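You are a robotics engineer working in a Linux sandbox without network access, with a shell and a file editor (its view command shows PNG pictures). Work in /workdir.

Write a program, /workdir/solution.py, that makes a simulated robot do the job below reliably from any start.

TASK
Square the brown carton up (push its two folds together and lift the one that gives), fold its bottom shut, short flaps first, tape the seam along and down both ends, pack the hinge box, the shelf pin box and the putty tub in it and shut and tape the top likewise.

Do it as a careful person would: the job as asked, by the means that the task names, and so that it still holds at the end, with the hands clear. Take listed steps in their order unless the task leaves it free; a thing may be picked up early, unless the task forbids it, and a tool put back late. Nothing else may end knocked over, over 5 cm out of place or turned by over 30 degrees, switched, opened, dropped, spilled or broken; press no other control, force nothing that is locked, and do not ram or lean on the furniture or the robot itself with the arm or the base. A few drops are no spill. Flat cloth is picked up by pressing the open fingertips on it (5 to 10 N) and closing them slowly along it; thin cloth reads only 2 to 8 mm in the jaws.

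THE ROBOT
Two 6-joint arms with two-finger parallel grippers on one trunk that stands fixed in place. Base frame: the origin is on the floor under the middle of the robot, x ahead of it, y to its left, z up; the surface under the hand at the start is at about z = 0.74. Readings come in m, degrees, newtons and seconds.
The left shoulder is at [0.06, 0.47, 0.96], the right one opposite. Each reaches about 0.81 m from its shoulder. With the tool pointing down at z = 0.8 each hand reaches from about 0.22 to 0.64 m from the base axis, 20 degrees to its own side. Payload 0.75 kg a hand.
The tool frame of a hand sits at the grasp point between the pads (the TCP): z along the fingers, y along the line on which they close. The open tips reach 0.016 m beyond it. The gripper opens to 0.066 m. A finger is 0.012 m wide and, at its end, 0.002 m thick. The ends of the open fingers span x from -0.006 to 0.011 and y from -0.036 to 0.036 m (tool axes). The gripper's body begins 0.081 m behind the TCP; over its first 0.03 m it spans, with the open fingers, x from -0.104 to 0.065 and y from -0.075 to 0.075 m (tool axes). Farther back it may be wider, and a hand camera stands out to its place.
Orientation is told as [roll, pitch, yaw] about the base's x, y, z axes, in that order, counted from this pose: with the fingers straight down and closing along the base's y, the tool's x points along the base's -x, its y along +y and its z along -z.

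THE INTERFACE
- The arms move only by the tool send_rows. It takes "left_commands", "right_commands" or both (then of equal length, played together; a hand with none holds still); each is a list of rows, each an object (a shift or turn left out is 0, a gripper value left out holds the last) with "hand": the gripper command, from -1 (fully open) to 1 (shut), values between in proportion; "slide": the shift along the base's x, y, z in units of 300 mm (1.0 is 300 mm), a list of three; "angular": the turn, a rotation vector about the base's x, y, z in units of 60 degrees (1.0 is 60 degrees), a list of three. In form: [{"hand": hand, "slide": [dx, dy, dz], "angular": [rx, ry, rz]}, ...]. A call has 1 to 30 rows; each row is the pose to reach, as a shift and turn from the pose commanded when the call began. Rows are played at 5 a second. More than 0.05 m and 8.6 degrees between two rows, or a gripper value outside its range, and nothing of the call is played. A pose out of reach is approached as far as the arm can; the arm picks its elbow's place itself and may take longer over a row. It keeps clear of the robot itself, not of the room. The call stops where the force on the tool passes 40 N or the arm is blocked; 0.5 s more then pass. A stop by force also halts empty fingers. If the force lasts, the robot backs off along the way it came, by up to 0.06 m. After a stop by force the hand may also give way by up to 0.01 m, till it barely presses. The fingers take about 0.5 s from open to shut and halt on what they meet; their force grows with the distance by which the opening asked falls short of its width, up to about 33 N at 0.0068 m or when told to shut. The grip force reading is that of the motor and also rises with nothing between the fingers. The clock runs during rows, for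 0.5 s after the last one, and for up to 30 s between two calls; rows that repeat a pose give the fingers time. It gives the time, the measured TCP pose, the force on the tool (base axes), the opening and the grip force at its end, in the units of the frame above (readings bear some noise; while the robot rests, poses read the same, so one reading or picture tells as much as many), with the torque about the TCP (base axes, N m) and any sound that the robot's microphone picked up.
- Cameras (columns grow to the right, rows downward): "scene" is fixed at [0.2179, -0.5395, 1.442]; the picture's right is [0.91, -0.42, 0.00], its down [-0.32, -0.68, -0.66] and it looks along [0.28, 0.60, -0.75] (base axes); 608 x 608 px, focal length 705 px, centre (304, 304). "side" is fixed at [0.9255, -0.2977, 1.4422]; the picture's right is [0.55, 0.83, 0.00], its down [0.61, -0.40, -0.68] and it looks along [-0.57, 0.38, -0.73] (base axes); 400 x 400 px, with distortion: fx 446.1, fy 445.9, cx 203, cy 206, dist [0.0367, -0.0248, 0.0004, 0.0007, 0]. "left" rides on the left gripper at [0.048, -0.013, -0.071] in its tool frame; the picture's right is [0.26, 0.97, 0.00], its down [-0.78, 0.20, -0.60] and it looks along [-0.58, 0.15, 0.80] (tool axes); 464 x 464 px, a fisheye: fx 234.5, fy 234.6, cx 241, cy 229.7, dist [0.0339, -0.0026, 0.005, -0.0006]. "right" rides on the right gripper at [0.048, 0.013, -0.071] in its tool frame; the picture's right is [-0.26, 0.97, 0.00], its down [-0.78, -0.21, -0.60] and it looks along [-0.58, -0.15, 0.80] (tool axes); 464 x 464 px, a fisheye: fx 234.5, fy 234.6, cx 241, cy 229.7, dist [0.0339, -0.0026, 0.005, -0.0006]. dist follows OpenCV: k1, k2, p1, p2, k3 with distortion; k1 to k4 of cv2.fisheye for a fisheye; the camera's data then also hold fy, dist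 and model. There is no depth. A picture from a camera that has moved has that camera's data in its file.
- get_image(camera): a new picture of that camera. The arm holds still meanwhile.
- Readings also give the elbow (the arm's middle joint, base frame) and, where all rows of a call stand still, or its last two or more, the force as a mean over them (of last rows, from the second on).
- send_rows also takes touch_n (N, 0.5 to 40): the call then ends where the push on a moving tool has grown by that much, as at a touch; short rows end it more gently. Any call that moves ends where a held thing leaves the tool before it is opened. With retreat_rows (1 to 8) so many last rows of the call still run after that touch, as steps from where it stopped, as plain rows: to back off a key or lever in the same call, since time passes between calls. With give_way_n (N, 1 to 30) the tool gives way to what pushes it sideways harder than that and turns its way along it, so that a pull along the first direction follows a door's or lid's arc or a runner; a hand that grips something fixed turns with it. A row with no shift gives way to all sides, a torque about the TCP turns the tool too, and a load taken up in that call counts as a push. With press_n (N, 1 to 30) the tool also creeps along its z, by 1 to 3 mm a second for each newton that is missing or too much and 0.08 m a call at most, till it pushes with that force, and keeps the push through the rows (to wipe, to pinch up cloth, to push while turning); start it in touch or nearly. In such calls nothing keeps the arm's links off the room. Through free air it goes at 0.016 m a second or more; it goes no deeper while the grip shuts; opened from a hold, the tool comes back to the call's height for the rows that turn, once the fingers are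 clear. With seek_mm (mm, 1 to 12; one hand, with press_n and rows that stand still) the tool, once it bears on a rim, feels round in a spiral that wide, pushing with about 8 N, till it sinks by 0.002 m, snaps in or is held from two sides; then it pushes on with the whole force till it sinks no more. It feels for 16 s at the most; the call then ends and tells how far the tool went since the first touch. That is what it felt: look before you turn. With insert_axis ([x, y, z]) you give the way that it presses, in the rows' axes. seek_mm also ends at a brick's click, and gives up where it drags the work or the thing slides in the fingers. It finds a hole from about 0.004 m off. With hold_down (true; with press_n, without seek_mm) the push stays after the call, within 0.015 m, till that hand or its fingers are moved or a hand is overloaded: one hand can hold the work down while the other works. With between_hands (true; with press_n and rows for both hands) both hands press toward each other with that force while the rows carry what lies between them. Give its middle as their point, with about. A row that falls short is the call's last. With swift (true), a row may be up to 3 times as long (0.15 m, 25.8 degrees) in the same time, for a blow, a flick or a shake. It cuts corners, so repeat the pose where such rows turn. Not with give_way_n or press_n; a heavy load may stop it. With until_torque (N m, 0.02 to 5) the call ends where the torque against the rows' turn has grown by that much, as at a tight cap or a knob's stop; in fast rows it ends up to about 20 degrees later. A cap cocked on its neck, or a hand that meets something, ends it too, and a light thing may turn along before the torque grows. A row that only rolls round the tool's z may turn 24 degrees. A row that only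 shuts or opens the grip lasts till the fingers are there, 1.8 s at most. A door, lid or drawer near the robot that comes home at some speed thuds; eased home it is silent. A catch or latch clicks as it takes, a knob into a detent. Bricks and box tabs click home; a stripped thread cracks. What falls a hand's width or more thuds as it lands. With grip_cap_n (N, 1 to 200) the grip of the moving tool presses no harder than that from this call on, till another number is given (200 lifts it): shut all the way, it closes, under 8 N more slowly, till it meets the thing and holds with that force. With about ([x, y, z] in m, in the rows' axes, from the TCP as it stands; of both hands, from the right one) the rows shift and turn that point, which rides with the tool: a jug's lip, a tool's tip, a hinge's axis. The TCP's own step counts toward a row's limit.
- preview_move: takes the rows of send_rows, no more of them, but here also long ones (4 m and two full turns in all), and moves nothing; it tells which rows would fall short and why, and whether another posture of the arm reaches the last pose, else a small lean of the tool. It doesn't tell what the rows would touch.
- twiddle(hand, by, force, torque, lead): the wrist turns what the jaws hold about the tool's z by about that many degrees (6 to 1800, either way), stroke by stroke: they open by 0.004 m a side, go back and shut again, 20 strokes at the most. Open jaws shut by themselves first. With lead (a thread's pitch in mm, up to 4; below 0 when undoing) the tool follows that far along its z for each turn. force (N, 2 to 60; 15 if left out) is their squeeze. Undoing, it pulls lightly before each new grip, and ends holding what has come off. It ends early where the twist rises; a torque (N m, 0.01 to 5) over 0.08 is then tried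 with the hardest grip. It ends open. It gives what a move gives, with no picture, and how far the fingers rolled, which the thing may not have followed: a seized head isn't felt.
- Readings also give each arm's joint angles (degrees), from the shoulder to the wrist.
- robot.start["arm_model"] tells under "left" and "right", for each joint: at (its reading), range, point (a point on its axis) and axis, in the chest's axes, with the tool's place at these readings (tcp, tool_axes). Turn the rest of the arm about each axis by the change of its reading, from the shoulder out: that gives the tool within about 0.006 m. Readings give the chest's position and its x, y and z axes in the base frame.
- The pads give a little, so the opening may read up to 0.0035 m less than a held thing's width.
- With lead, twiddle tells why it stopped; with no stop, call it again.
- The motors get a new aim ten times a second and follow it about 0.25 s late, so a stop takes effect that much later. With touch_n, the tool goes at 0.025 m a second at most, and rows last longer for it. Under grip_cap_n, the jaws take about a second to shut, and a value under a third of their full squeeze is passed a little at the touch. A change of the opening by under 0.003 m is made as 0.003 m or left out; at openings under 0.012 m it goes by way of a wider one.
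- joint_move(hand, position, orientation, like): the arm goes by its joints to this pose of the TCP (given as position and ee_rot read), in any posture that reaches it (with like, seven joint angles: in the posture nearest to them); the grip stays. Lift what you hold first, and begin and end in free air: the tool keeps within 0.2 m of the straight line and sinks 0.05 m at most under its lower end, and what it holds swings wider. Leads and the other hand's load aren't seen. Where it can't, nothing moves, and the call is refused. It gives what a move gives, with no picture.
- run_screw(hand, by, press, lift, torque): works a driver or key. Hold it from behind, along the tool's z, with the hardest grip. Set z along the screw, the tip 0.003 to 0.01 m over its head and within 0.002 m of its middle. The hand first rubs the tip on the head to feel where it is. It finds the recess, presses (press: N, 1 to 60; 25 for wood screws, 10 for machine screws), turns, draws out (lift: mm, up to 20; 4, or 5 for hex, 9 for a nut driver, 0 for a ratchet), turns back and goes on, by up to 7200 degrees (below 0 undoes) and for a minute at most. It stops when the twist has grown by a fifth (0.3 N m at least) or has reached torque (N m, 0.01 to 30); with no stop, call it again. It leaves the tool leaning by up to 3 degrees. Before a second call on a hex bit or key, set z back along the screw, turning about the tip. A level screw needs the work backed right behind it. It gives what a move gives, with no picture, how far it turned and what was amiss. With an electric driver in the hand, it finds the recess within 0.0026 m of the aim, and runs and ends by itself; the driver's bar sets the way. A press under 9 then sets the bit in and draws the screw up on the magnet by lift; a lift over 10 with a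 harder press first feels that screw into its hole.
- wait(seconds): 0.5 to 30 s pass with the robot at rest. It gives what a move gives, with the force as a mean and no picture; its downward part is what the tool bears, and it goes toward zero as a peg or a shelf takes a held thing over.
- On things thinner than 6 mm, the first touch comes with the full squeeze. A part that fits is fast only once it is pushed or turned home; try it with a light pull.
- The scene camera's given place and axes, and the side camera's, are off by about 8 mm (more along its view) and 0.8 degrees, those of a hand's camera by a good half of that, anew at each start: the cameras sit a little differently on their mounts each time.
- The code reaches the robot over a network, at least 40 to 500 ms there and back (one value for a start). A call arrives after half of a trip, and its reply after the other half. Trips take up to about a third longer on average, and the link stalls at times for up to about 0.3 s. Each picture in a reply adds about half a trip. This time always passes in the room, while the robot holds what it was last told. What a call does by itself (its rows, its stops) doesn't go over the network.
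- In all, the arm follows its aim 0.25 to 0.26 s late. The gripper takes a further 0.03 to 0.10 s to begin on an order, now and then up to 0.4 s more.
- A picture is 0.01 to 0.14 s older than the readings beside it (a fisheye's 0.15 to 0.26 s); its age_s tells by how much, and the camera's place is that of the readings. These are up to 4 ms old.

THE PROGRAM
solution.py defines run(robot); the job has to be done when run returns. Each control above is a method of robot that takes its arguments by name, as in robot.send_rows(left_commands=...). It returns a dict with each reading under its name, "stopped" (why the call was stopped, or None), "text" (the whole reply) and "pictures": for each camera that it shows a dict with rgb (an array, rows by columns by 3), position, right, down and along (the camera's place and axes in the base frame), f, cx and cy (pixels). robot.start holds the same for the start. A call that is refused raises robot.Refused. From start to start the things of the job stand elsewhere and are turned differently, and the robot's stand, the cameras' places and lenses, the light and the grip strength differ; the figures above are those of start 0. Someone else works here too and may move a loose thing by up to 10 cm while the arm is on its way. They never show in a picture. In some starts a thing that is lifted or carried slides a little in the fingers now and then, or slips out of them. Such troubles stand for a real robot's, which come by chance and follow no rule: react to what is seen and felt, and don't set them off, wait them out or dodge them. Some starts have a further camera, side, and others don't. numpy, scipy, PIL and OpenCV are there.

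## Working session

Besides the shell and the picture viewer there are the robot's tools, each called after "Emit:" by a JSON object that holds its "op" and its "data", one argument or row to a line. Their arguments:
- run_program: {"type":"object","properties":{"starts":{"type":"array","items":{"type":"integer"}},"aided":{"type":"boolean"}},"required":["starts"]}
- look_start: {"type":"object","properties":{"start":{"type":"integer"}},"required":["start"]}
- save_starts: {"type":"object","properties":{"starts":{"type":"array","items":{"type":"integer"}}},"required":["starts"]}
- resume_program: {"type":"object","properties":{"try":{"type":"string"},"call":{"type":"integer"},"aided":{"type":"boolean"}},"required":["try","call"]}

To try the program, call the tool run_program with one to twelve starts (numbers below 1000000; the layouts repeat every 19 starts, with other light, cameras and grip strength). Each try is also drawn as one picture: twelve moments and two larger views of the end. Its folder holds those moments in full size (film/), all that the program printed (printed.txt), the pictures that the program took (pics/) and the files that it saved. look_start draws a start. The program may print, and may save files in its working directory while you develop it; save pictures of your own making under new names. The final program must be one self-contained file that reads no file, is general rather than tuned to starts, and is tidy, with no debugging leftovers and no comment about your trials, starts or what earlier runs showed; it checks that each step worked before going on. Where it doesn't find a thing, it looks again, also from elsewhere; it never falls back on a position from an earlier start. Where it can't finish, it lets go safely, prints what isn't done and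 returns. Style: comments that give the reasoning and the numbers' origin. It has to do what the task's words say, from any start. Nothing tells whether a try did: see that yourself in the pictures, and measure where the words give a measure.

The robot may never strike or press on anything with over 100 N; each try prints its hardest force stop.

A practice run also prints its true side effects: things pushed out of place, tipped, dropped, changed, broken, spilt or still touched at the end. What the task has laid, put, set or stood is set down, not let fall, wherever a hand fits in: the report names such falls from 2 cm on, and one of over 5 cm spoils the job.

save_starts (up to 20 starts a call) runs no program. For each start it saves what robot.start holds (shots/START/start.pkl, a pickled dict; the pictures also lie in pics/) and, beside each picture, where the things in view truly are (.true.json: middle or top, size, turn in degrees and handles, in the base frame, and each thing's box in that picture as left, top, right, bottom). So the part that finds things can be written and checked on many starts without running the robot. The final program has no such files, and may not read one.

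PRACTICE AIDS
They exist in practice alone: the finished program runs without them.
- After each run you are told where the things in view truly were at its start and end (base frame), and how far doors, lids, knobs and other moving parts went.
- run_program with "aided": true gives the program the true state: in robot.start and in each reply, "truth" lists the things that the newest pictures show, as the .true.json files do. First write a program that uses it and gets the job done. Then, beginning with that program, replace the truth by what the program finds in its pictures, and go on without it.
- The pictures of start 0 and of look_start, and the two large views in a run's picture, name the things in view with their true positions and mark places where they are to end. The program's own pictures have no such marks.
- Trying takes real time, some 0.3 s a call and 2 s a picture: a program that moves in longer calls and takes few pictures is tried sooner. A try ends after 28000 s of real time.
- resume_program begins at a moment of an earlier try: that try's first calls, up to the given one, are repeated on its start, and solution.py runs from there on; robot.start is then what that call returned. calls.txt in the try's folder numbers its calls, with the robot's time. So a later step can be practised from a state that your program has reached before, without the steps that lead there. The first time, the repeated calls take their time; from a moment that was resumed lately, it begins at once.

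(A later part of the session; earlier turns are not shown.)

```bash
cd /workdir && ls && wc -l src/*.py dbg/spy.py && cat mk.sh && cat src/a_geom.py src/b_vision.py
```

```text
__pycache__
calls.py
camu.py
crop.py
dbg
dev.py
dry.py
ex
hp.py
kin.py
last.sh
lg.py
lib0.py
m.pkl
mk.sh
mkmark.py
mont.py
pics
runs
shots
solution.py
src
src_old
start0
t1.py
t10.py
t11.py
t12.py
t13.py
t14.py
t2.py
t3.py
t4.py
t5.py
t6.py
t7.py
t8.py
t9.py
tr.py
v
  114 src/a_geom.py
  179 src/b_vision.py
  197 src/c_motion.py
  246 src/c_seen.py
  251 src/d_task.py
   75 src/e_shut.py
  187 src/f_tape.py
   93 src/g_pack.py
  125 dbg/spy.py
 1467 total
#!/bin/bash
# ./mk.sh ex/eN.py [mark.pkl]
cd /workdir; (cat src/*.py dbg/spy.py; python3 -c "
import sys
print('RESUME =', repr(open(sys.argv[1],'rb').read()) if len(sys.argv)>1 else None)" $2; cat $1) > solution.py; python3 -m py_compile solution.py
[ -n "$2" ] && python3 -c "from dev import *;print('call',pickle.load(open('$2','rb'))['n'])"; true
import math
from collections import namedtuple
from contextlib import contextmanager, suppress

import cv2
import numpy as np
from scipy.optimize import least_squares, minimize
from scipy.spatial.transform import Rotation, Slerp

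# ---------------------------------------------------------------- geometry
HANDS = ("left", "right")
SIDE = {"left": 1, "right": -1}          # sign of y on each arm's own side
X, Y, Z = np.eye(3)
DOWN = np.diag([-1.0, 1.0, -1.0])        # tool axes at roll = pitch = yaw = 0
TABLE = 0.74
TIP = 0.016                              # the fingertips reach this far beyond the TCP


def vec(*a):
    return np.array(a, float)


def unit(v):
    return np.asarray(v, float) / np.linalg.norm(v, axis=-1, keepdims=True)


def sin(deg):
    return math.sin(math.radians(deg))


def cos(deg):
    return math.cos(math.radians(deg))


def atan2(y, x):
    return math.degrees(math.atan2(y, x))


def acos(c):
    return math.degrees(math.acos(max(-1.0, min(1.0, c))))


def wrap(deg, period=360):
    return (deg + period / 2) % period - period / 2


def turn(rotvec):
    """Rotation matrix of a rotation vector in degrees, as in turn(30 * Z)."""
    return cv2.Rodrigues(np.radians(np.asarray(rotvec, float)))[0]


def turn_of(R):
    return Rotation.from_matrix(R).as_rotvec(degrees=True)


def axes(z, y):
    """Tool axes with the fingers along z, closing as nearly along y as they can."""
    z = unit(z)
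    y = unit(y - z * (z @ y))
    return np.stack([np.cross(y, z), y, z], 1)


# ---------------------------------------------------------------- arm kinematics
# Link lengths and ranges are those of robot.start["arm_model"]; the left arm mirrors the right.
SHOULDER = vec(0.06, -0.47, 0.96)
UPPER_ARM, FOREARM, WRIST_TO_TCP, ELBOW_KINK = 0.3059, 0.300, 0.1997, 11.31
JOINT_MIN = vec(-175, -104, 2, -175, -105, -175)
JOINT_MAX = vec(175, 70, 178, 175, 126, 175)


def mirror(hand, p, R):
    M = np.diag([1.0, -SIDE[hand], 1.0])
    return M @ p, M @ R @ M


def forward(hand, q):
    """TCP position and tool axes at six joint angles."""
    plane = turn(q[0] * Z)
    upper = plane @ turn((q[1] + ELBOW_KINK - 90) * Y)
    fore = plane @ turn((q[1] + q[2] - 90) * Y)
    G = fore @ turn(q[3] * X) @ turn(q[4] * Y) @ turn(q[5] * X)
    p = SHOULDER + UPPER_ARM * upper[:, 0] + FOREARM * fore[:, 0] + WRIST_TO_TCP * G[:, 0]
    return mirror(hand, p, np.stack([-G[:, 2], G[:, 1], G[:, 0]], 1))


def inverse(hand, p, R, near):
    """Joint angles (elbow up) for a TCP pose; of the two wrist postures the one closer to near."""
    p, R = mirror(hand, p, R)
    d = p - WRIST_TO_TCP * R[:, 2] - SHOULDER
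    span = min(np.linalg.norm(d), UPPER_ARM + FOREARM - 0.003)      # never quite stretched
    rise = atan2(d[2], math.hypot(d[0], d[1]))
    upper = rise + acos((UPPER_ARM**2 + span**2 - FOREARM**2) / (2 * UPPER_ARM * span))
    fore = rise - acos((FOREARM**2 + span**2 - UPPER_ARM**2) / (2 * FOREARM * span))
    arm = [atan2(d[1], d[0]), 90 - upper - ELBOW_KINK, upper + ELBOW_KINK - fore]
    F = turn(arm[0] * Z) @ turn(-fore * Y)
    z = F.T @ R[:, 2]
    roll, bend = atan2(z[1], -z[2]), acos(z[0])
    y = (F @ turn(roll * X) @ turn(bend * Y)).T @ R[:, 1]
    spin = atan2(y[2], y[1])
    both = vec(*arm, roll, bend, spin), vec(*arm, wrap(roll + 180), -bend, wrap(spin + 180))
    return min(both, key=lambda q: np.abs(q - near).sum())


def jacobian(hand, q):
    """Shift (m) and turn (radians) of the TCP per degree of each joint, 6 x 6."""
    p, R = forward(hand, q)
    columns = []
    for step in 0.01 * np.eye(6):
        p1, R1 = forward(hand, q + step)
        W = R1 @ R.T
        columns.append(np.r_[p1 - p, W[2, 1], W[0, 2], W[1, 0]] / 0.01)
    return np.stack(columns, 1)


# ---------------------------------------------------------------- pictures
class View:
    """One picture of a hand's fisheye camera, with the joint readings it was taken at."""

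    def __init__(self, hand, data, joints, error, cast=None):
        self.hand, self.joints = hand, joints
        self.focal, self.centre = vec(data["f"], data["fy"]), vec(data["cx"], data["cy"]) - 0.5
        self.lens = np.r_[np.asarray(data["dist"], float)[::-1], 1.0]
        u, _, vt = np.linalg.svd(np.stack([data["right"], data["down"], data["along"]], 1))
        p, R = forward(hand, joints)
        self.mount = R.T @ (np.asarray(data["position"]) - p), R.T @ u @ vt
        self.place(error)
        rgb = np.asarray(data["rgb"], np.float32)
        self.cast = self.table_tint(rgb) if cast is None else cast
        # The lit table, a picture's upper quartile, now reads 1, 1, 1 in any light and camera.
        self.rgb = rgb / np.float32(self.cast * np.percentile(rgb[..., 1], 75))

    def place(self, error):
        """error: six joint offsets, then the mount's turn (degrees) and shift (mm)."""
        p, R = forward(self.hand, self.joints + error[:6])
        self.p = p + R @ (self.mount[0] + error[9:] / 1000)
        self.R = R @ turn(error[6:9]) @ self.mount[1]

    def table_tint(self, rgb):
        """The camera's colour cast, from the grey table."""
        spots = np.stack(np.meshgrid(np.arange(0.21, 0.62, 0.01), np.arange(-0.5, 0.5, 0.01), [TABLE]), -1)
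        uv = self.pixel(spots.reshape(-1, 3))
        seen = sample(rgb, uv[self.inside(uv)])
        seen = seen[seen.max(1) > 0.4 * np.percentile(rgb.max(2), 90)]
        seen = seen[np.ptp(seen, axis=1) < 0.22 * seen.max(1)]
        return np.median(seen / seen[:, 1:2], 0) if len(seen) > 30 else np.ones(3)

    def pixel(self, points):
        c = (points - self.p) @ self.R
        r = np.hypot(c[..., 0], c[..., 1]) + 1e-12
        angle = np.minimum(np.arctan2(r, c[..., 2]), 1.9)
        return c[..., :2] * (angle * np.polyval(self.lens, angle**2) / r)[..., None] * self.focal + self.centre

    def ray(self, uv):
        xy = (uv - self.centre) / self.focal
        r = np.linalg.norm(xy, axis=-1, keepdims=True) + 1e-12
        angle = r
        for _ in range(10):
            angle = r / np.polyval(self.lens, angle**2)
        return np.concatenate([xy * np.sin(angle) / r, np.cos(angle)], -1) @ self.R.T

    def inside(self, uv, margin=3):
        """Within the 464 px picture and the lens's circle of light."""
        lit = np.linalg.norm((uv - self.centre) / self.focal, axis=-1) < 1.1
        return lit & (uv > margin).all(-1) & (uv < 463 - margin).all(-1)


def sample(image, uv):
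    """The image's values at pixel places of any shape."""
    flat = uv.reshape(-1, 2).astype(np.float32)
    rows = np.resize(flat, (len(flat) // 1000 + 1, 1000, 2))       # cv2 limits a map's width
    out = cv2.remap(image, rows, None, cv2.INTER_LINEAR)
    return out.reshape(-1, *image.shape[2:])[:len(flat)].reshape(*uv.shape[:-1], *image.shape[2:])


def warmth(rgb):
    """About 0 on the table, 0.3 on card, over 0.45 on tape; shade changes it little."""
    return (rgb[..., 0] - rgb[..., 2]) / (rgb[..., 0] + rgb[..., 2] + 0.1)


# ---------------------------------------------------------------- the flat carton
LONG, SHORT, BOARD = 0.22, 0.15, 0.0035      # walls between their creases; the card's thickness
HALF_HEIGHT, FLAP = 0.051, 0.076             # long walls; the short ones are a card's thickness lower
FLAT_HALF = (LONG + SHORT) / 2


def flat_outline():
    """Points and outward normals on the flat carton's upper rim, about its middle (folds at -y, +y)."""
    slot = SHORT - FLAT_HALF
    rim = []
    for y in np.linspace(-0.175, 0.175, 30):
        if abs(y - slot) > 0.01:
            rim += [(s * (HALF_HEIGHT + FLAP - BOARD * (y < slot)), y, s, 0) for s in (1, -1)]
    for x in np.linspace(-0.115, 0.115, 24):
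        if abs(abs(x) - HALF_HEIGHT) > 0.007:
            rim += [(x, s * (FLAT_HALF - 0.003 * (abs(x) > HALF_HEIGHT)), 0, s) for s in (1, -1)]
    rim = np.array(rim)
    # The upper layer gapes by 2 degrees from the right fold to the slot and lies level from there.
    z = TABLE + 2 * BOARD + sin(2) * np.minimum(rim[:, 1] + FLAT_HALF, SHORT)
    return np.c_[rim[:, :2], z], np.c_[rim[:, 2:], 0 * z]


def rough_flat(views):
    """x, y, yaw of the biggest brown patch on the table, or None if it isn't the carton's size."""
    step = 0.004
    grid = np.stack(np.meshgrid(np.arange(0.17, 0.64, step), np.arange(-0.4, 0.4, step), [TABLE + 0.01]), -1)[:, :, 0]
    votes = 0
    for view in views:
        uv = view.pixel(grid)
        rgb = sample(view.rgb, uv)
        brown = (warmth(rgb) > 0.11) & (warmth(rgb) < 0.42)
        votes = votes + view.inside(uv) * (rgb.max(-1) > 0.55) * (2.0 * brown - 1)
    mask = cv2.morphologyEx(np.uint8(cv2.blur(votes, (5, 5)) > 0), cv2.MORPH_OPEN,
                            cv2.getStructuringElement(cv2.MORPH_ELLIPSE, (35, 35)))
    patches = cv2.findContours(mask, cv2.RETR_EXTERNAL, cv2.CHAIN_APPROX_NONE)[0]
    if not patches:
        return None
    middle, size, yaw = cv2.minAreaRect(max(patches, key=cv2.contourArea))
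    if abs(max(size) * step - 2 * FLAT_HALF) > 0.05 or abs(min(size) * step - 2 * (HALF_HEIGHT + FLAP)) > 0.05:
        return None
    return np.r_[grid[0, 0, :2] + step * vec(*middle), wrap(yaw + 90 * (size[0] > size[1]), 180)]


def outline_marks(view, points, normals, reach):
    """Where, within reach px across each rim point, brown gives way to table: (kept, pixel, normal)."""
    uv = view.pixel(points)
    along = unit(view.pixel(points + 0.001 * np.cross(Z, normals)) - uv)
    out = along[:, ::-1] * (1, -1)
    out *= np.sign(np.sum(out * (view.pixel(points + 0.001 * normals) - uv), 1))[:, None]
    steps = np.arange(-reach - 8, reach + 8.1, 0.5)
    line = uv[:, None] + steps[:, None] * out[:, None]
    rgb = sample(view.rgb, line)
    kernel = np.r_[np.arange(1, 7), 0, -np.arange(6, 0, -1)] / 21
    drop = cv2.filter2D(np.clip(warmth(rgb) / 0.3, 0, 1), -1, kernel[None])
    best = 16 + np.argmax(drop[:, 16:-16] - 0.2 * np.abs(steps[16:-16]) / reach, 1)
    rows = np.arange(len(uv))
    # Something black beyond the edge is a finger or an arm in front of the carton.
    kept = (drop[rows, best] > 0.3) & (rgb[rows, best + 14].max(1) > 0.55) & view.inside(line[rows, best], 6)
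    return kept, line[rows, best][kept], out[kept]


def fingertip_marks(views):
    """Both open fingertips of one hand: (points in the tool frame, the pixels that show them)."""
    view = views[0]
    view.place(np.zeros(12))
    p, R = forward(view.hand, view.joints)
    # Only the fingers are black in every picture.
    black = np.max([cv2.blur(v.rgb.max(2), (3, 3)) for v in views], 0) < 0.55
    black = np.argwhere(black)[:, ::-1]
    points, found = FINGERTIPS * (1, SIDE[view.hand], 1), []
    for point in points:
        uv = view.pixel(p + R @ point)
        close = black[np.linalg.norm(black - uv, axis=1) < 45]
        ahead = close @ unit(uv - view.pixel(p + R @ (point - 0.02 * Z)))
        found.append(close[ahead > ahead.max() - 12].mean(0) if len(close) else uv)
    return points, np.array(found)


# Middle of the last 12 px of each open finger's outline in the left hand's tool frame.
FINGERTIPS = np.array([(0.0054, -0.0358, 0.012), (0.0053, 0.0327, 0.010)])
# Expected sizes of the joints' offsets (the tool is "2 to 6 degrees" off) and of the mount's errors.
ERROR_SPREAD = vec(1.5, 1.5, 1.5, 2.5, 2.5, 2.5, 0.4, 0.4, 0.4, 3, 3, 3)


def calibrate(views, flat):
    """Both arms' errors and the flat carton's x, y, yaw, such that its rim fits in all pictures."""
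    points, normals = flat_outline()
    by_hand = [[view for view in views if view.hand == hand] for hand in HANDS]
    fingers = [(own[0], *fingertip_marks(own)) for own in by_hand]

    def placed(x):
        errors = {"left": x[3:15], "right": x[15:]}
        for view in views:
            view.place(errors[view.hand])
        R = turn(x[2] * Z)
        return errors, points @ R.T + vec(x[0], x[1], 0) / 1000, normals @ R.T

    def misfit(x):
        errors, rim, _ = placed(x)
        across = [np.sum((view.pixel(rim[kept]) - uv) * out, 1) for view, (kept, uv, out) in zip(views, marks)]
        for view, tips, uv in fingers:
            p, R = forward(view.hand, view.joints + errors[view.hand][:6])
            across += [(view.pixel(p + tips @ R.T) - uv).ravel() / 4] * 24     # trusted to about 1 px
        return np.concatenate(across + [x[3:] / np.tile(ERROR_SPREAD, 2)] * 4)

    x = np.r_[flat * (1000, 1000, 1), np.zeros(24)]
    for reach in (28, 16, 8, 4, 3):
        _, rim, outward = placed(x)
        marks = [outline_marks(view, rim, outward, reach) for view in views]
        fit = least_squares(misfit, x, loss="soft_l1", f_scale=reach / 4, max_nfev=8)
        x = fit.x
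    return placed(x)[0], x[:3] / (1000, 1000, 1), np.median(np.abs(fit.fun))
```

```bash
cd /workdir && cat src/c_motion.py src/c_seen.py
```

```text
# ---------------------------------------------------------------- moving
# Degrees by which each joint's command has to differ from its goal: the sag under the arm's
# own weight, and the lead that it takes to overcome the joint's friction.
SAG = vec(0, -0.9, -0.4, 0, 0, 0)
FRICTION = vec(0.13, 0.6, 0.45, 0.22, 0.24, 0.18)
GIVE = vec(0.72, 0.17, 0.22, 0.9, 0.45, 0.9)     # degrees that each joint yields per N m
OPEN, SHUT = -1.0, 1.0

# Fingertip position and tool axes as they truly are, and the force that the tips are to exert there.
Pose = namedtuple("Pose", "p R push", defaults=[np.zeros(3)])


def opening(width):
    """The gripper command for this gap between the fingers."""
    return max(OPEN, (0.03 - width) / 0.04)


class Hindered(Exception):
    """A move was cut short, or a step saw that it could not go on. It may be tried afresh."""


class Unfinished(Exception):
    """A step could not be done."""


class Arm:
    """Turns true poses into commands, and readings into true poses."""

    def __init__(self, hand):
        self.hand = hand
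        self.error, self.cast = np.zeros(12), None      # see View
        self.trim = np.zeros(6)           # what settling has added; it fades as the arm moves on
        self.lead = np.zeros(6)           # -1 to 1: the way that each joint last moved
        self.point, self.frame = TIP * Z, np.eye(3)      # what poses refer to, in the tool frame

    def read(self, reply):
        R = Rotation.from_euler("xyz", reply[self.hand + "_ee_rot"], degrees=True).as_matrix() @ DOWN
        self.reading = vec(*reply[self.hand + "_position"]), R
        self.joints = inverse(self.hand, *self.reading, np.delete(reply[self.hand + "_joint angles"], 2))
        self.force = vec(*reply[self.hand + "_wrist_force"])
        self.width = reply[self.hand + "_width"]

    @property
    def pose(self):
        p, R = forward(self.hand, self.joints + self.error[:6])
        return Pose(p + R @ self.point, R @ self.frame)

    def steer(self, thing=None):
        """From now on poses are those of a held thing that is at this pose now, or of the bare tips."""
        p, R = forward(self.hand, self.joints + self.error[:6])
        self.point, self.frame = (R.T @ (thing.p - p), R.T @ thing.R) if thing else (TIP * Z, np.eye(3))
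        p, R = forward(self.hand, self.goal + self.error[:6])
        self.aim = Pose(p + R @ self.point, R @ self.frame, self.aim.push)

    def hold_here(self):
        """After a stop the robot counts its rows from the measured pose."""
        self.sent, self.aim, self.goal = self.reading, self.pose, self.joints

    def joints_for(self, pose):
        R = pose.R @ self.frame.T
        return inverse(self.hand, pose.p - R @ self.point, R, self.goal) - self.error[:6]

    def command_for(self, pose):
        goal = self.joints_for(pose)
        self.lead = np.clip(self.lead + (goal - self.goal) / 0.15, -1, 1)
        self.trim = self.trim * math.exp(-np.abs(goal - self.goal).max() / 25)
        self.aim, self.goal = pose, goal
        command = goal + SAG + self.trim + self.lead * FRICTION
        if pose.push.any():
            wrench = np.r_[pose.push, np.cross(pose.R @ self.frame.T @ self.point, pose.push)]
            command = command + GIVE * np.degrees(wrench @ jacobian(self.hand, goal))
        return forward(self.hand, np.clip(command, JOINT_MIN + 0.5, JOINT_MAX - 0.5))

    def rows_for(self, poses, grip):
        p0, R0 = self.sent
        rows = []
        for pose in poses:
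            p, R = self.sent = self.command_for(pose)
            rows.append({"slide": ((p - p0) / 0.3).tolist(), "angular": (turn_of(R @ R0.T) / 60).tolist()})
            if grip is not None:
                rows[-1]["hand"] = float(grip)
        return rows

    def correct(self):
        miss = self.goal - self.joints
        self.lead = np.where(np.abs(miss) > 0.15, np.sign(miss), self.lead)
        self.trim = np.clip(self.trim + 0.6 * miss, -1.5, 1.5)


def between(a, b, count):
    share = np.arange(1, count + 1) / count
    turns = Slerp([0, 1], Rotation.from_matrix([a.R, b.R]))(share).as_matrix()
    return [Pose(a.p + s * (b.p - a.p), R, a.push + s * (b.push - a.push)) for s, R in zip(share, turns)]


class Body:
    def __init__(self, robot):
        self.robot = robot
        self.arms = {hand: Arm(hand) for hand in HANDS}
        self.left, self.right = self.arms.values()
        self.heard = ""                   # sounds since this was last emptied
        self.unsure = set(HANDS)          # hands of which the last commanded pose isn't known
        self.read(robot.start)
        for arm in self.arms.values():
            arm.hold_here()

    def read(self, reply):
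        for arm in self.arms.values():
            arm.read(reply)
        self.heard += str(reply.get("heard") or "")
        return reply

    def call(self, control, **arguments):
        """Raises Hindered unless the robot did all of it."""
        try:
            reply = self.read(control(**arguments))
            stop, short = reply["stopped"], [key for key in reply if "out of reach" in key]
        except self.robot.Refused as refusal:
            stop, short = None, [str(refusal)]
        if stop or short:
            self.unsure.update(HANDS if short else ())
            for arm in self.arms.values():
                arm.hold_here()
            raise Hindered(stop or short[0])

    def jump(self, hand, pose, wrist=None):
        """Go by the joints. Unlike rows this names an absolute pose, so the command is known afterwards."""
        arm = self.arms[hand]
        if wrist:
            arm.goal = np.r_[arm.goal[:3], wrist]
        p, R = arm.sent = arm.command_for(pose)
        rpy = Rotation.from_matrix(R @ DOWN).as_euler("xyz", degrees=True)
        self.call(self.robot.joint_move, hand=hand, position=p.tolist(), orientation=rpy.tolist(),
                  like=np.insert(arm.goal, 2, 0).tolist())
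        self.unsure.discard(hand)

    def move(self, speed=0.15, grip=None, left=None, right=None, **options):
        """Take one hand, or both in step, through a pose or a list of poses."""
        ways = {hand: way if isinstance(way, list) else [way] for hand, way in zip(HANDS, (left, right)) if way}
        for hand in sorted(self.unsure & set(ways)):
            self.jump(hand, self.arms[hand].pose)
        poses = {hand: [] for hand in ways}
        for leg in zip(*(zip([self.arms[hand].aim] + way, way) for hand, way in ways.items())):
            # Five rows a second; 5 degrees or 5 N a row leave room for the lead under the limit of 8.6 degrees.
            count = max(max(np.linalg.norm(b.p - a.p) * 5 / speed,
                            (np.linalg.norm(turn_of(b.R @ a.R.T)) + np.linalg.norm(b.push - a.push)) / 5)
                        for a, b in leg)
            for hand, (a, b) in zip(ways, leg):
                poses[hand] += between(a, b, max(1, math.ceil(count - 1e-6)))
        for first in range(0, max(map(len, poses.values())), 30):
            rows = {hand + "_commands": self.arms[hand].rows_for(poses[hand][first:first + 30], grip) for hand in ways}
            self.call(self.robot.send_rows, **rows, **options)

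    def settle(self, *hands, within=0.0015):
        """In free air: take out what the soft joints still miss their aim by."""
        for _ in range(4):
            off = [arm for arm in map(self.arms.get, hands) if np.linalg.norm(arm.pose.p - arm.aim.p) > within]
            if not off:
                return
            for arm in off:
                arm.correct()
            self.move(**{arm.hand: arm.aim for arm in off})

    def grip(self, hand, value, **options):
        self.move(grip=value, **{hand: self.arms[hand].aim}, **options)

    def pause(self, seconds):
        self.read(self.robot.wait(seconds=seconds))

    def look(self, *hands):
        """Pictures lag by up to 0.26 s, so the arms first come to rest."""
        self.pause(0.5)
        views = []
        for arm in map(self.arms.get, hands):
            data = self.robot.get_image(camera=arm.hand)["pictures"][arm.hand]
            views.append(View(arm.hand, data, arm.joints, arm.error, arm.cast))
            arm.cast = views[-1].cast
        return views

    def withdraw(self, *hands):
        """Back along the fingers, then up to over the standing carton's flaps."""
        for hand in hands:
            p, R, _ = self.arms[hand].pose
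            back = p - 0.03 * R[:, 2]
            with suppress(Hindered):
                self.move(0.06, **{hand: [Pose(back, R), Pose(vec(*back[:2], max(back[2], 1.02)), R)]})

    @contextmanager
    def attempt(self, *hands):
        """If the work within is hindered, these hands get clear; the caller then looks how things stand."""
        try:
            yield
        except Hindered as reason:
            print("Backing off:", reason)
            self.withdraw(*hands)


# ---------------------------------------------------------------- fitting shapes to pictures
def quad(a, b, c, d):
    """A face as 24 points, since its edges are curved in a fisheye."""
    return np.concatenate([np.linspace(p, q, 6, endpoint=False) for p, q in ((a, b), (b, c), (c, d), (d, a))])


def block(low, high):
    ring = np.array([(0, 0, 0), (0, 1, 0), (0, 1, 1), (0, 0, 1)])
    return [quad(*(low + np.roll(ring + side * X, k, 1) * np.subtract(high, low))) for k in range(3) for side in (0, 1)]


def disc(centre, radius):
    return np.array([centre + radius * vec(cos(a), sin(a), 0) for a in range(0, 360, 15)])


class Sight:
    """Pictures in which each pixel speaks for a thing's colour (1), against it (-1) or is too dark to tell."""

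    def __init__(self, views, colour):
        self.views, self.votes = views, []
        for view in views:
            rgb = cv2.blur(view.rgb, (3, 3))
            vote = np.clip(colour(rgb), -1, 1)
            self.votes.append(np.float32(vote * np.clip(rgb.max(2) / np.where(vote > 0, 0.1, 0.3) - 0.7, 0, 1)))

    def masks(self, faces):
        for view in self.views:
            mask = np.zeros(view.rgb.shape[:2], np.uint8)
            for polygon in np.int32(view.pixel(faces) * 16):
                cv2.fillPoly(mask, [polygon], 1, shift=4)
            yield mask

    def score(self, faces):
        return sum(cv2.mean(vote, mask)[0] * cv2.countNonZero(mask) for vote, mask in zip(self.votes, self.masks(faces)))

    def contrast(self, faces, width=3):
        """1 if the colour fills so many px within the whole outline and none outside it; 0 by chance."""
        inner, outer, ring = [], [], np.ones((2 * width + 1, 2 * width + 1), np.uint8)
        for vote, mask in zip(self.votes, self.masks(faces)):
            inner += list(vote[mask > cv2.erode(mask, ring)])
            outer += list(vote[mask < cv2.dilate(mask, ring)])
        return sum(s * np.sum(band) / (np.abs(band).sum() + 20) for s, band in ((0.5, inner), (-0.5, outer)))

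    def fit(self, faces_at, guesses, steps):
        """From the best of the guesses, climb to the values whose faces cover the most of the colour."""
        x = np.array(max(guesses, key=lambda guess: self.score(faces_at(guess))), float)
        for scale in (1, -0.4, 0.15):
            simplex = x + scale * np.vstack([0 * x, np.diag(steps)])
            x = minimize(lambda x: -self.score(faces_at(x)), x, method="Nelder-Mead",
                         options={"initial_simplex": simplex, "maxfev": 6 * len(x)**2}).x
        return x

    def spots(self, z, size, count=4):
        """Places at this height above the table round which the colour is densest."""
        step = 0.005
        grid = np.stack(np.meshgrid(np.arange(0.17, 0.66, step), np.arange(-0.62, 0.62, step), [z]), -1)[:, :, 0]
        votes = sum(view.inside(view.pixel(grid)) * sample(vote, view.pixel(grid)).clip(0)
                    for view, vote in zip(self.views, self.votes))
        dense, found = cv2.GaussianBlur(votes, (0, 0), size / step / 3), []
        for _ in range(count):
            found.append(grid[np.unravel_index(dense.argmax(), dense.shape)])
            dense[np.linalg.norm(grid - found[-1], axis=2) < size / 2] = -1
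        return found


# ---------------------------------------------------------------- the carton
END = LONG / 2 + BOARD       # a short wall's outer face


class Carton(namedtuple("Carton", "x y yaw lying short long lower wall", defaults=[90])):
    """The middle of its walls, its heading, whether it lies on a long wall, and by how many degrees the upper
    (if it lies, the far) short and long flaps and the lower ones are folded in."""

    def at(self, place):
        return Carton(*place, *self[3:])

    @property
    def R(self):
        """Its axes: x across the seam, y along it, z out of the upper opening."""
        return turn(self.yaw * Z) @ turn(90 * self.lying * Y)

    @property
    def middle(self):
        height = SHORT / 2 + BOARD if self.lying else HALF_HEIGHT + max(FLAP * cos(self.lower), BOARD / 2)
        return vec(self.x, self.y, TABLE + height)

    @property
    def rim(self):
        """The origin of its axes, midway between the upper long flaps' creases."""
        return self.middle + HALF_HEIGHT * self.R[:, 2]

    def pose(self, p, R, push=(0, 0, 0)):
        return Pose(self.rim + self.R @ p, self.R @ R, self.R @ push)

    def faces(self, flaps=None):
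        """Walls and flaps; flaps gives the four upper ones each its own angle."""
        across = vec(-SHORT * sin(self.wall) - 2 * BOARD, SHORT * cos(self.wall), 0)
        a, b = vec(SHORT / 2 + BOARD, -END, 0), vec(SHORT / 2 + BOARD, END, 0)
        ring, corners = (a, b, b + across, a + across, a), []
        for p, q, angle in zip(ring, ring[1:], flaps or 2 * (self.long, self.short)):
            along = unit(q - p)
            inward, half = vec(-along[1], along[0], 0), (HALF_HEIGHT - BOARD * (np.linalg.norm(q - p) < LONG)) * Z
            # The corners are notched by the card's thickness, and each flap is 6 mm narrower than its wall.
            p, q = p + 0.002 * along + 0.0005 * inward, q - 0.002 * along + 0.0005 * inward
            corners.append((p - half, q - half, q + half, p + half))
            p, q = p + 0.004 * along, q - 0.004 * along
            for s, fold in (1, angle), (-1, self.lower):
                edge = s * half + FLAP * (sin(fold) * inward + s * cos(fold) * Z)
                corners.append((p + s * half, q + s * half, q + edge, p + edge))
        return self.middle + quad(*np.swapaxes(corners, 0, 1)).swapaxes(0, 1) @ self.R.T


def card(rgb):
    return (warmth(rgb) - 0.12) / 0.07


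def fit_carton(views, guesses):
    """The carton in whichever of the guessed states fits the pictures best, and how well."""
    sight, fits = Sight(views, card), []
    for guess in guesses:
        for yaw in guess.yaw + vec(0, -25, 25):
            places = [(guess.x + x, guess.y + y, yaw) for x in (0, -0.06, 0.06) for y in (0, -0.06, 0.06)]
            fits.append(guess.at(sight.fit(lambda x: guess.at(x).faces(), places, (0.02, 0.02, 8))))
    best = max(fits, key=lambda fit: sight.score(fit.faces()))
    flaps = 2 * [best.long, best.short]
    if best.lying and not best.long:
        *place, wall = sight.fit(lambda x: best.at(x[:3])._replace(wall=x[3]).faces(),
                                 [(*best[:3], best.wall)], (0.01, 0.01, 3, 10))
        best = best.at(place)._replace(wall=wall)
    elif not best.lying:
        for i in (0, 2, 1, 3):
            # A flap that is hidden keeps its guess: 20 px have to speak for each 5 degrees of change.
            flaps[i] = max(range(0, 91, 5), key=lambda angle: sight.score(best.faces(flaps[:i] + [angle] + flaps[i + 1:]))
                           - 4 * abs(angle - flaps[i]))
        place = sight.fit(lambda x: best.at(x).faces(flaps), [best[:3]], (0.005, 0.005, 2))
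        best = best.at(place)._replace(long=min(flaps[::2]), short=min(flaps[1::2]))
    return best, sight.contrast(best.faces(flaps))


def bare_spots(views, carton):
    """Of spots 2 cm apart up the right end, along the seam and down the left end, those without tape.
    Tape is warmer by 0.13 or more than the card 5 cm to either side."""
    legs = [[vec(0, s * END, z) for z in (-0.01, -0.03, -0.048)] for s in (-1, 1)]
    spots = legs[0][::-1] + [vec(0, y, BOARD / 2) for y in np.linspace(-0.1, 0.1, 11)] + legs[1]
    across = np.outer((-0.008, 0, 0.008, -0.05, -0.042, 0.042, 0.05), X)
    bare = []
    for number, spot in enumerate(spots):
        view = views[int(spot[1] < 0)]
        seen = warmth(sample(cv2.blur(view.rgb, (3, 3)), view.pixel(carton.rim + (spot + across) @ carton.R.T)))
        if np.median(seen[:3]) - np.median(seen[3:]) < 0.06:
            bare.append(number)
    return bare


# ---------------------------------------------------------------- the tape gun
ROLLER, ROLL, ROLL_RADIUS = vec(0.2346, -0.033, 0), vec(0.129, 0.027, 0), 0.055
GUN_RED = np.array(block(vec(-0.06, -0.0105, -0.014), vec(0.062, 0.0105, 0.014))
                   + [disc(ROLL + 0.026 * Z, 0.038)]) - ROLLER
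GUN_LIES = TABLE + 0.029


def red(rgb):
    r, g, b = np.moveaxis(rgb, 2, 0)
    return (np.minimum(r - g, r - 2 * g + b) / (r + 0.1) - 0.13) / 0.08


def gun_faces(gun):
    return gun.p + GUN_RED @ gun.R.T


def lying_gun(x, y, yaw):
    """The gun's pose from the place of its roll."""
    return Pose(vec(x, y, GUN_LIES) + turn(yaw * Z) @ (ROLLER - ROLL), turn(yaw * Z))


def fit_lying_gun(views):
    sight = Sight(views, red)
    guesses = [(x, y, yaw) for x, y, _ in sight.spots(GUN_LIES + 0.026, 0.07) for yaw in range(-180, 180, 8)]
    gun = lying_gun(*sight.fit(lambda x: gun_faces(lying_gun(*x)), guesses, (0.01, 0.01, 5)))
    return gun, sight.contrast(gun_faces(gun))


def fit_held_gun(view, gun, tips):
    def slipped(x):
        pivot, twist, along, deep = x
        R = turn(gun.R @ vec(0, pivot, twist))
        return Pose(tips + R @ (gun.p - tips) + gun.R @ vec(along, 0, deep), R @ gun.R)

    sight = Sight([view], red)
    guesses = [(pivot, twist, 0, 0) for pivot in (0, -6, 6, -12, 12) for twist in (0, -6, 6)]
    gun = slipped(sight.fit(lambda x: gun_faces(slipped(x)), guesses, (3, 3, 0.004, 0.003)))
    return gun, sight.contrast(gun_faces(gun))


# ---------------------------------------------------------------- the goods
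def blue(rgb):
    r, g, b = np.moveaxis(rgb, 2, 0)
    return (((b - np.maximum(r, g)) / (b + 0.1) - 0.15) / 0.08).clip(-0.3)


def green(rgb):
    r, g, b = np.moveaxis(rgb, 2, 0)
    return (((g - np.maximum(r, b)) / (g + 1) - 0.1) / 0.04).clip(-0.3)


def yellow(rgb):
    r, g, b = np.moveaxis(rgb, 2, 0)
    return ((np.minimum(r - b, 2 * g - r - b) / (r + 0.2) - 0.16) / 0.08).clip(-0.3)


# Berth: its place on the carton's floor, side by side with 1 cm between. Pitch: that of the hand that sets it there.
Good = namedtuple("Good", "name colour size berth pitch")
GOODS = (Good("hinge box", blue, (0.1, 0.052, 0.036), (0.015, 0.061), 15),
         Good("shelf pin box", green, (0.075, 0.045, 0.03), (0.025, -0.061), 18),
         Good("putty tub", yellow, (0.054, 0.054, 0.04), (0.03, -0.002), 20))
RETURNS_BOARD = TABLE + 0.012


def good_faces(good):
    """What has the good's colour, about the middle of its top: all of a box, the lid of the tub."""
    if good.colour is yellow:
        return np.array([disc(-depth * Z, good.size[0] / 2) for depth in (0, 0.004, 0.008)])
    return np.array(block(np.multiply(good.size, (-0.5, -0.5, -1)), np.multiply(good.size, (0.5, 0.5, 0))))


def fit_good(views, good):
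    sight, fits = Sight(views, good.colour), []
    for x, y, _ in sight.spots(RETURNS_BOARD + good.size[2], good.size[0]):
        for ground in RETURNS_BOARD, TABLE:
            shape = good_faces(good)

            def faces_at(place):
                return vec(*place[:2], ground + good.size[2]) + shape @ turn(place[2] * Z).T

            place = sight.fit(faces_at, [(x, y, yaw) for yaw in range(0, 180, 15)], (0.008, 0.008, 10))
            fits.append((Pose(vec(*place[:2], ground + good.size[2]), turn(place[2] * Z)), sight.contrast(faces_at(place))))
    return max(fits, key=lambda fit: fit[1])


def lies_inside(views, carton, good):
    """Its colour shows through the carton's mouth."""
    mouth = carton.rim + quad(*[(0.07 * x, 0.105 * y, FLAP) for x, y in ((1, 1), (1, -1), (-1, -1), (-1, 1))]) @ carton.R.T
    sight = Sight(views, good.colour)
    return sum(np.sum(vote[mask > 0] > 0.5) for vote, mask in zip(sight.votes, sight.masks(mouth[None]))) > 100
```

```bash
cd /workdir && cat src/d_task.py
```

```text
# ---------------------------------------------------------------- looking
def leaning(hand, lean, spin, pitch=0):
    """Fingers down, spun about the upright, then leant to point toward the other arm and pitched to
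    point back at the robot. At a spin of 90 the camera is on the inner side, at -90 on the outer."""
    s = SIDE[hand]
    return turn(pitch * Y) @ turn(-s * lean * X) @ turn(s * spin * Z) @ DOWN


# Fingertip x, y (own side), z, then lean, spin and pitch: postures as unlike as those of the job,
# all with the marked-out work place in the part of the picture that the fingers leave free.
SURVEY = [(0.36, 0.15, 0.97, 10, 0, 0), (0.36, 0.13, 0.95, 30, 60, 0), (0.38, 0.16, 0.95, 15, -80, 0),
          (0.42, 0.20, 0.91, 55, -40, 15), (0.33, 0.20, 0.91, 60, 10, -25)]
SURE = 0.45      # the contrast of a fit that is believed: a right one has 0.6 or more, a wrong one about 0.3


def survey(body):
    """Find the flat carton and, from its known size, both arms' errors."""
    for higher in 0, 0.02, 0.06, 0.1:
        views = []
        for x, y, z, *turns in SURVEY:
            poses = {hand: Pose(vec(x, SIDE[hand] * y, z + higher), leaning(hand, *turns)) for hand in HANDS}
            # The hand that starts nearer the middle gets out of the other's way first.
            for hand in sorted(body.unsure, key=lambda hand: SIDE[hand] * body.arms[hand].pose.p[1]):
                body.jump(hand, poses[hand])
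            with body.attempt():
                body.move(**poses)
            views += body.look(*HANDS)
        rough = rough_flat(views)
        if rough is None:
            continue
        errors, (x, y, yaw) = calibrate(views, rough)
        carton = Carton(x + SHORT / 2 * sin(yaw), y - SHORT / 2 * cos(yaw), yaw, True, 0, 0, 0, 2)
        # It fits every picture only if it lay still meanwhile.
        if min(Sight([view], card).contrast(carton.faces()) for view in views) > SURE:
            for hand, arm in body.arms.items():
                arm.error = errors[hand]
                arm.steer()
            return carton
    raise Unfinished("the flat carton is not to be seen")


def overlook(body, y, farther=0):
    body.move(grip=OPEN, **{hand: Pose(vec(0.39, y + SIDE[hand] * (0.19 + farther), 1.07), leaning(hand, 38, 0, 6))
                            for hand in HANDS})
    return body.look(*HANDS)


def find_carton(body, *guesses):
    """Look from both ends, and if that leaves doubt, again from wider apart."""
    for farther in 0, 0.05, 0.1:
        carton, contrast = fit_carton(overlook(body, np.clip(guesses[0].y, -0.12, 0.12), farther), guesses)
        if contrast > SURE:
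            return carton
        guesses = (*guesses, carton)
    raise Unfinished("the carton is not to be made out")


def find_gun(body):
    for place in (0.42, -0.32, 1.04), (0.42, -0.2, 1.08), (0.38, -0.42, 1.08):
        body.move(grip=OPEN, right=Pose(vec(*place), leaning("right", 3, 0, 5)))
        gun, contrast = fit_lying_gun(body.look("right"))
        if contrast > SURE:
            return gun
    raise Unfinished("the tape gun is not to be seen")


def find_good(body, good):
    for x, y, spin in (0.40, 0.36, -90), (0.40, 0.32, 0), (0.42, 0.22, -60):
        body.move(grip=OPEN, left=Pose(vec(x, y, 1.03), leaning("left", 0, spin)))
        top, contrast = fit_good(body.look("left"), good)
        if contrast > SURE:
            return top
    raise Unfinished(f"the {good.name} is not to be seen")


class Bench:
    """The free stretch of table between the tape gun and the goods."""

    def __init__(self, body):
        self.gun = find_gun(body)
        tops = {good: find_good(body, good) for good in GOODS}
        self.left_edge = min(top.p[1] + (good_faces(good) @ top.R[1]).min() for good, top in tops.items())

    @property
    def right_edge(self):
        return (self.gun.p + self.gun.R @ (ROLL - ROLLER))[1] + ROLL_RADIUS

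    @property
    def middle(self):
        """The carton's x, y, yaw for work with both hands; a level hand needs 0.25 m from there."""
        y = min(self.right_edge + 0.27, (self.right_edge + self.left_edge) / 2)
        return vec(0.37, np.clip(y, -0.04, 0.09), 0)

    @property
    def for_taping(self):
        """Turned by 40 degrees, the whole seam is within the right arm's reach."""
        return vec(0.388, np.clip(self.right_edge + 0.172, -0.035, 0.01), 40)


# ---------------------------------------------------------------- squaring up
class Folds:
    """Poses of the shut fingertips on the two folds of the carton while it lies on a long wall."""

    def __init__(self, carton):
        self.R = turn(carton.yaw * Z)
        self.origin = vec(carton.x, carton.y, TABLE + BOARD) - LONG / 2 * self.R[:, 1]
        self.raised = dict.fromkeys(HANDS, 0.0)      # how much too high each fingertip's height reads

    def corner(self, hand, y, z, lean, squeeze=0, down=0):
        """The tips' leading corner, 9 mm off the tool's axis, at y, z from the right fold's crease.
        A corner lets the fold turn; a finger's flat side would hold it shut."""
        R = self.R @ leaning(hand, lean, 90)
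        return Pose(self.origin + self.R @ vec(0, y, z + self.raised[hand]) - 0.009 * R[:, 0], R,
                    self.R @ vec(0, -SIDE[hand] * squeeze, -down))

    def lifter(self, angle, squeeze=0, down=0, y=0, z=0):
        """The left fold is the one that gives: it rises on an arc as wide as a short wall."""
        return self.corner("left", LONG + SHORT * cos(angle) + y, SHORT * sin(angle) + z, 17, squeeze, down)

    def anvil(self, angle, squeeze=0, down=0, y=0, z=0):
        """Its heel is on the table. It leans back as the wall rises, since the camera stands out 34 degrees."""
        lean = np.interp(angle, (55, 88), (17, 38))
        return self.corner("right", y - 0.003 * sin(angle), z + 0.011 * sin(lean) - BOARD, lean, squeeze, down)


def reach_folds(body, carton):
    """Bring a fingertip to each fold. The gun may lie 3 cm from the right one, so that hand comes in steeply."""
    folds, angle, lean = Folds(carton), carton.wall, np.interp(carton.wall, (20, 80), (-10, 35))
    body.move(grip=SHUT, left=[folds.lifter(0, y=0.05, z=z) for z in (0.2, 0.07)],
              right=[folds.corner("right", -0.01, z, lean) for z in (0.2, 0.07)])
    if Sight(body.look(*HANDS), card).contrast(carton.faces(), 9) < SURE:
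        raise Hindered("the carton is no longer where it was seen")
    body.move(0.06, left=folds.lifter(0, y=0.05, z=0.01), right=folds.corner("right", -0.011, 0.01, lean))
    body.settle(*HANDS)
    # The folds are 7 mm high; a light touch on the table tells each tip's height better than sight.
    body.move(0.02, left=folds.lifter(0, 0, 2, 0.05, -0.002), right=folds.corner("right", -0.011, -0.0055, lean, 0, 2))
    folds.raised = {hand: arm.pose.p[2] - arm.aim.p[2] - 0.002 for hand, arm in body.arms.items()}
    body.move(left=folds.lifter(angle, y=0.05), right=folds.corner("right", -0.011, -0.001, lean))
    # A shove away from the gun gives the right hand room to lean.
    folds.origin = folds.origin + 0.032 * folds.R[:, 1]
    body.move(0.04, left=folds.lifter(angle, y=0.014), right=folds.anvil(angle, y=0.005, z=0.002))
    body.move(0.02, right=[folds.anvil(angle, y=-0.002, z=0.002), folds.anvil(angle, 0, 2, -0.002)])
    body.settle("left", within=0.001)
    body.move(0.02, left=folds.lifter(angle))
    return folds


def push_open(body, carton, place):
    def squeeze(angle):
        """Like a toggle, the flat carton takes 26 N at first and little once it has begun to open."""
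        return np.interp(angle, (5, 8, 14, 25, 35, 45, 58), (26, 24, 18, 10, 7, 5, 4))

    folds, first = reach_folds(body, carton), carton.wall
    forces = np.linspace(2, squeeze(first), 7)
    body.move(left=[folds.lifter(first, f) for f in forces], right=[folds.anvil(first, f, 1) for f in forces])
    arc = [(max(a, first), squeeze(max(a, first))) for a in (5, 8, 14, 25, 35, 45, 58)]
    body.move(0.03, left=[folds.lifter(*a) for a in arc], right=[folds.anvil(*a, z=a[0] / 2e4) for a in arc])
    # Between the tips it goes to where the right wall can swing out 0.1 m without meeting the gun.
    folds.origin, folds.R = vec(0.38, place[1] + 0.05 - LONG / 2, TABLE + BOARD), np.eye(3)
    body.move(0.06, left=folds.lifter(*arc[-1]), right=folds.anvil(*arc[-1], z=0.0035))
    body.move(0.04, left=[folds.lifter(a, 2, 2) for a in (73, 88)], right=[folds.anvil(a, 2, z=0.002) for a in (73, 88)])
    # Pinned to the table by the left hand, it is bent on by the 42 degrees that its creases spring back.
    body.move(left=folds.lifter(90, 2, 12))
    body.move(right=[folds.corner("right", -0.06, 0.09, 38), folds.corner("right", -0.2, 0.16, 45)])
    body.move(0.06, left=[folds.lifter(a, 1, 10 if a < 115 else 5) for a in np.linspace(90, 132, 8)])
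    body.pause(SETTING)
    body.move(0.06, left=[folds.lifter(a, z=max(0, 100 - a) / 1000) for a in np.linspace(132, 65, 10)])


SETTING = 6      # seconds in which a held crease takes its set


def square_up(body, carton, place):
    square = Carton(0.38, place[1] + 0.05, 0, True, 0, 0, 0)
    for _ in range(5):
        with body.attempt(*HANDS):
            push_open(body, carton, place)
        carton = find_carton(body, square, square._replace(wall=45), square._replace(wall=5), carton)
        if carton.wall > 80:
            return carton._replace(wall=90)
        carton = carton._replace(wall=carton.wall if carton.wall > 6 else 2)
    raise Unfinished("the carton does not stay square")


# ---------------------------------------------------------------- shifting and turning over
def both(body, place, carton, stations, **options):
    """Both hands alike, each at its own end of the carton, so that their pushes cancel."""
    body.move(**{hand: [place(carton, hand, *station) for station in stations] for hand in HANDS}, **options)


def on_short_wall(carton, hand, off=0, up=0, push=0):
    """Both open fingertips side by side. A lying carton is pushed low down, or it would shear.
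    To swivel a standing one far, the right wrist has the range only with its camera inward."""
    s, frame = SIDE[hand], turn(carton.yaw * Z)
    camera_out = carton.lying or hand == "left"
    R = leaning(hand, 24, -90) if camera_out else leaning(hand, 45, 90)
    z = TABLE + 0.04 if carton.lying else carton.rim[2] - 0.02
    spot = vec(0, s * (END + off), z + up) - (-0.002 if camera_out else 0.009) * R[:, 0]
    return Pose(vec(carton.x, carton.y, 0) + frame @ spot, frame @ R, -s * push * frame @ Y)


def slide(body, carton, goal, within):
    """Push the carton between both open hands till it is seen that near to the goal's x, y and yaw."""
    for _ in range(3):
        if (np.abs(goal - carton[:3]) < within).all():
            break
        way = [carton.at(place) for place in np.linspace(carton[:3], goal, 9)]
        with body.attempt(*HANDS):
            both(body, on_short_wall, carton, [(0.035, 0.06), (0.015,)], grip=OPEN)
            body.settle(*HANDS, within=0.003)
            both(body, on_short_wall, carton, [(0,), (0, 0, 5)], speed=0.04)
            body.move(0.08, **{hand: [on_short_wall(step, hand, 0, 0, 5) for step in way] for hand in HANDS})
            both(body, on_short_wall, way[-1], [(0,), (0.012,)], speed=0.05)
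            both(body, on_short_wall, way[-1], [(0.03, 0.06)])
        carton = find_carton(body, way[-1], carton)._replace(wall=90)
    return carton


def clasp(spot, hand, yaw, off=0, squeeze=0, up=0, lean=80):
    """The shut fingertips end-on against a short wall: only their ends grip on card."""
    s, frame = SIDE[hand], turn(yaw * Z)
    return Pose(spot + frame @ vec(0, s * (END + off), up), frame @ leaning(hand, lean, -75), -s * squeeze * frame @ Y)


def tip_over(body, carton, place):
    """A quarter turn that brings the far side up. Lifted 43 mm beyond its middle, the carton
    swivels on the fingertips and hangs that way by itself."""
    if carton.lying:
        after, rise = carton.at(place)._replace(lying=False), 0
    else:       # the folded flaps put its centre of mass 12 mm toward the open end
        after, rise = Carton(place[0] - 0.035, place[1], 0, True, 0, 0, 90), -0.012
    for squeeze in 5, 7, 9, 9:
        carton = slide(body, carton, place, (0.045, 0.015, 6))
        start = carton.middle + turn(carton.yaw * Z) @ vec(0.043, 0, rise)
        end, yaw = after.middle + vec(-rise, 0, 0.043), carton.yaw
        top = vec(*end[:2], TABLE + math.hypot(start[2] - TABLE, end[2] - TABLE) + 0.015)
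        way = [(start + (k, k, min(1, 0.15 + 1.8 * k)) * (top - start), (1 - k) * yaw) for k in np.linspace(0, 1, 7)]
        with body.attempt(*HANDS):
            both(body, clasp, start, [(yaw, 0.04, 0, 0.14, 45), (yaw, 0.015, 0, 0.04, 70), (yaw, 0.01)], grip=SHUT)
            body.settle(*HANDS)
            both(body, clasp, start, [(yaw,), (yaw, 0, squeeze)], speed=0.04)
            body.move(0.1, **{hand: [clasp(spot, hand, yaw, 0, squeeze) for spot, yaw in way] for hand in HANDS})
            both(body, clasp, end, [(0, 0, squeeze, 0.012)], speed=0.1)
            both(body, clasp, end, [(0, 0, squeeze, 0.002), (0, 0, 0, 0.002), (0, 0.008, 0, 0.004)], speed=0.03)
            both(body, clasp, end, [(0, 0.015, 0, 0.04, 70), (0, 0.04, 0, 0.1, 55)])
        carton = find_carton(body, after, carton)._replace(wall=90)
        if carton.lying == after.lying:
            return carton
    raise Unfinished("the carton does not turn over")
```

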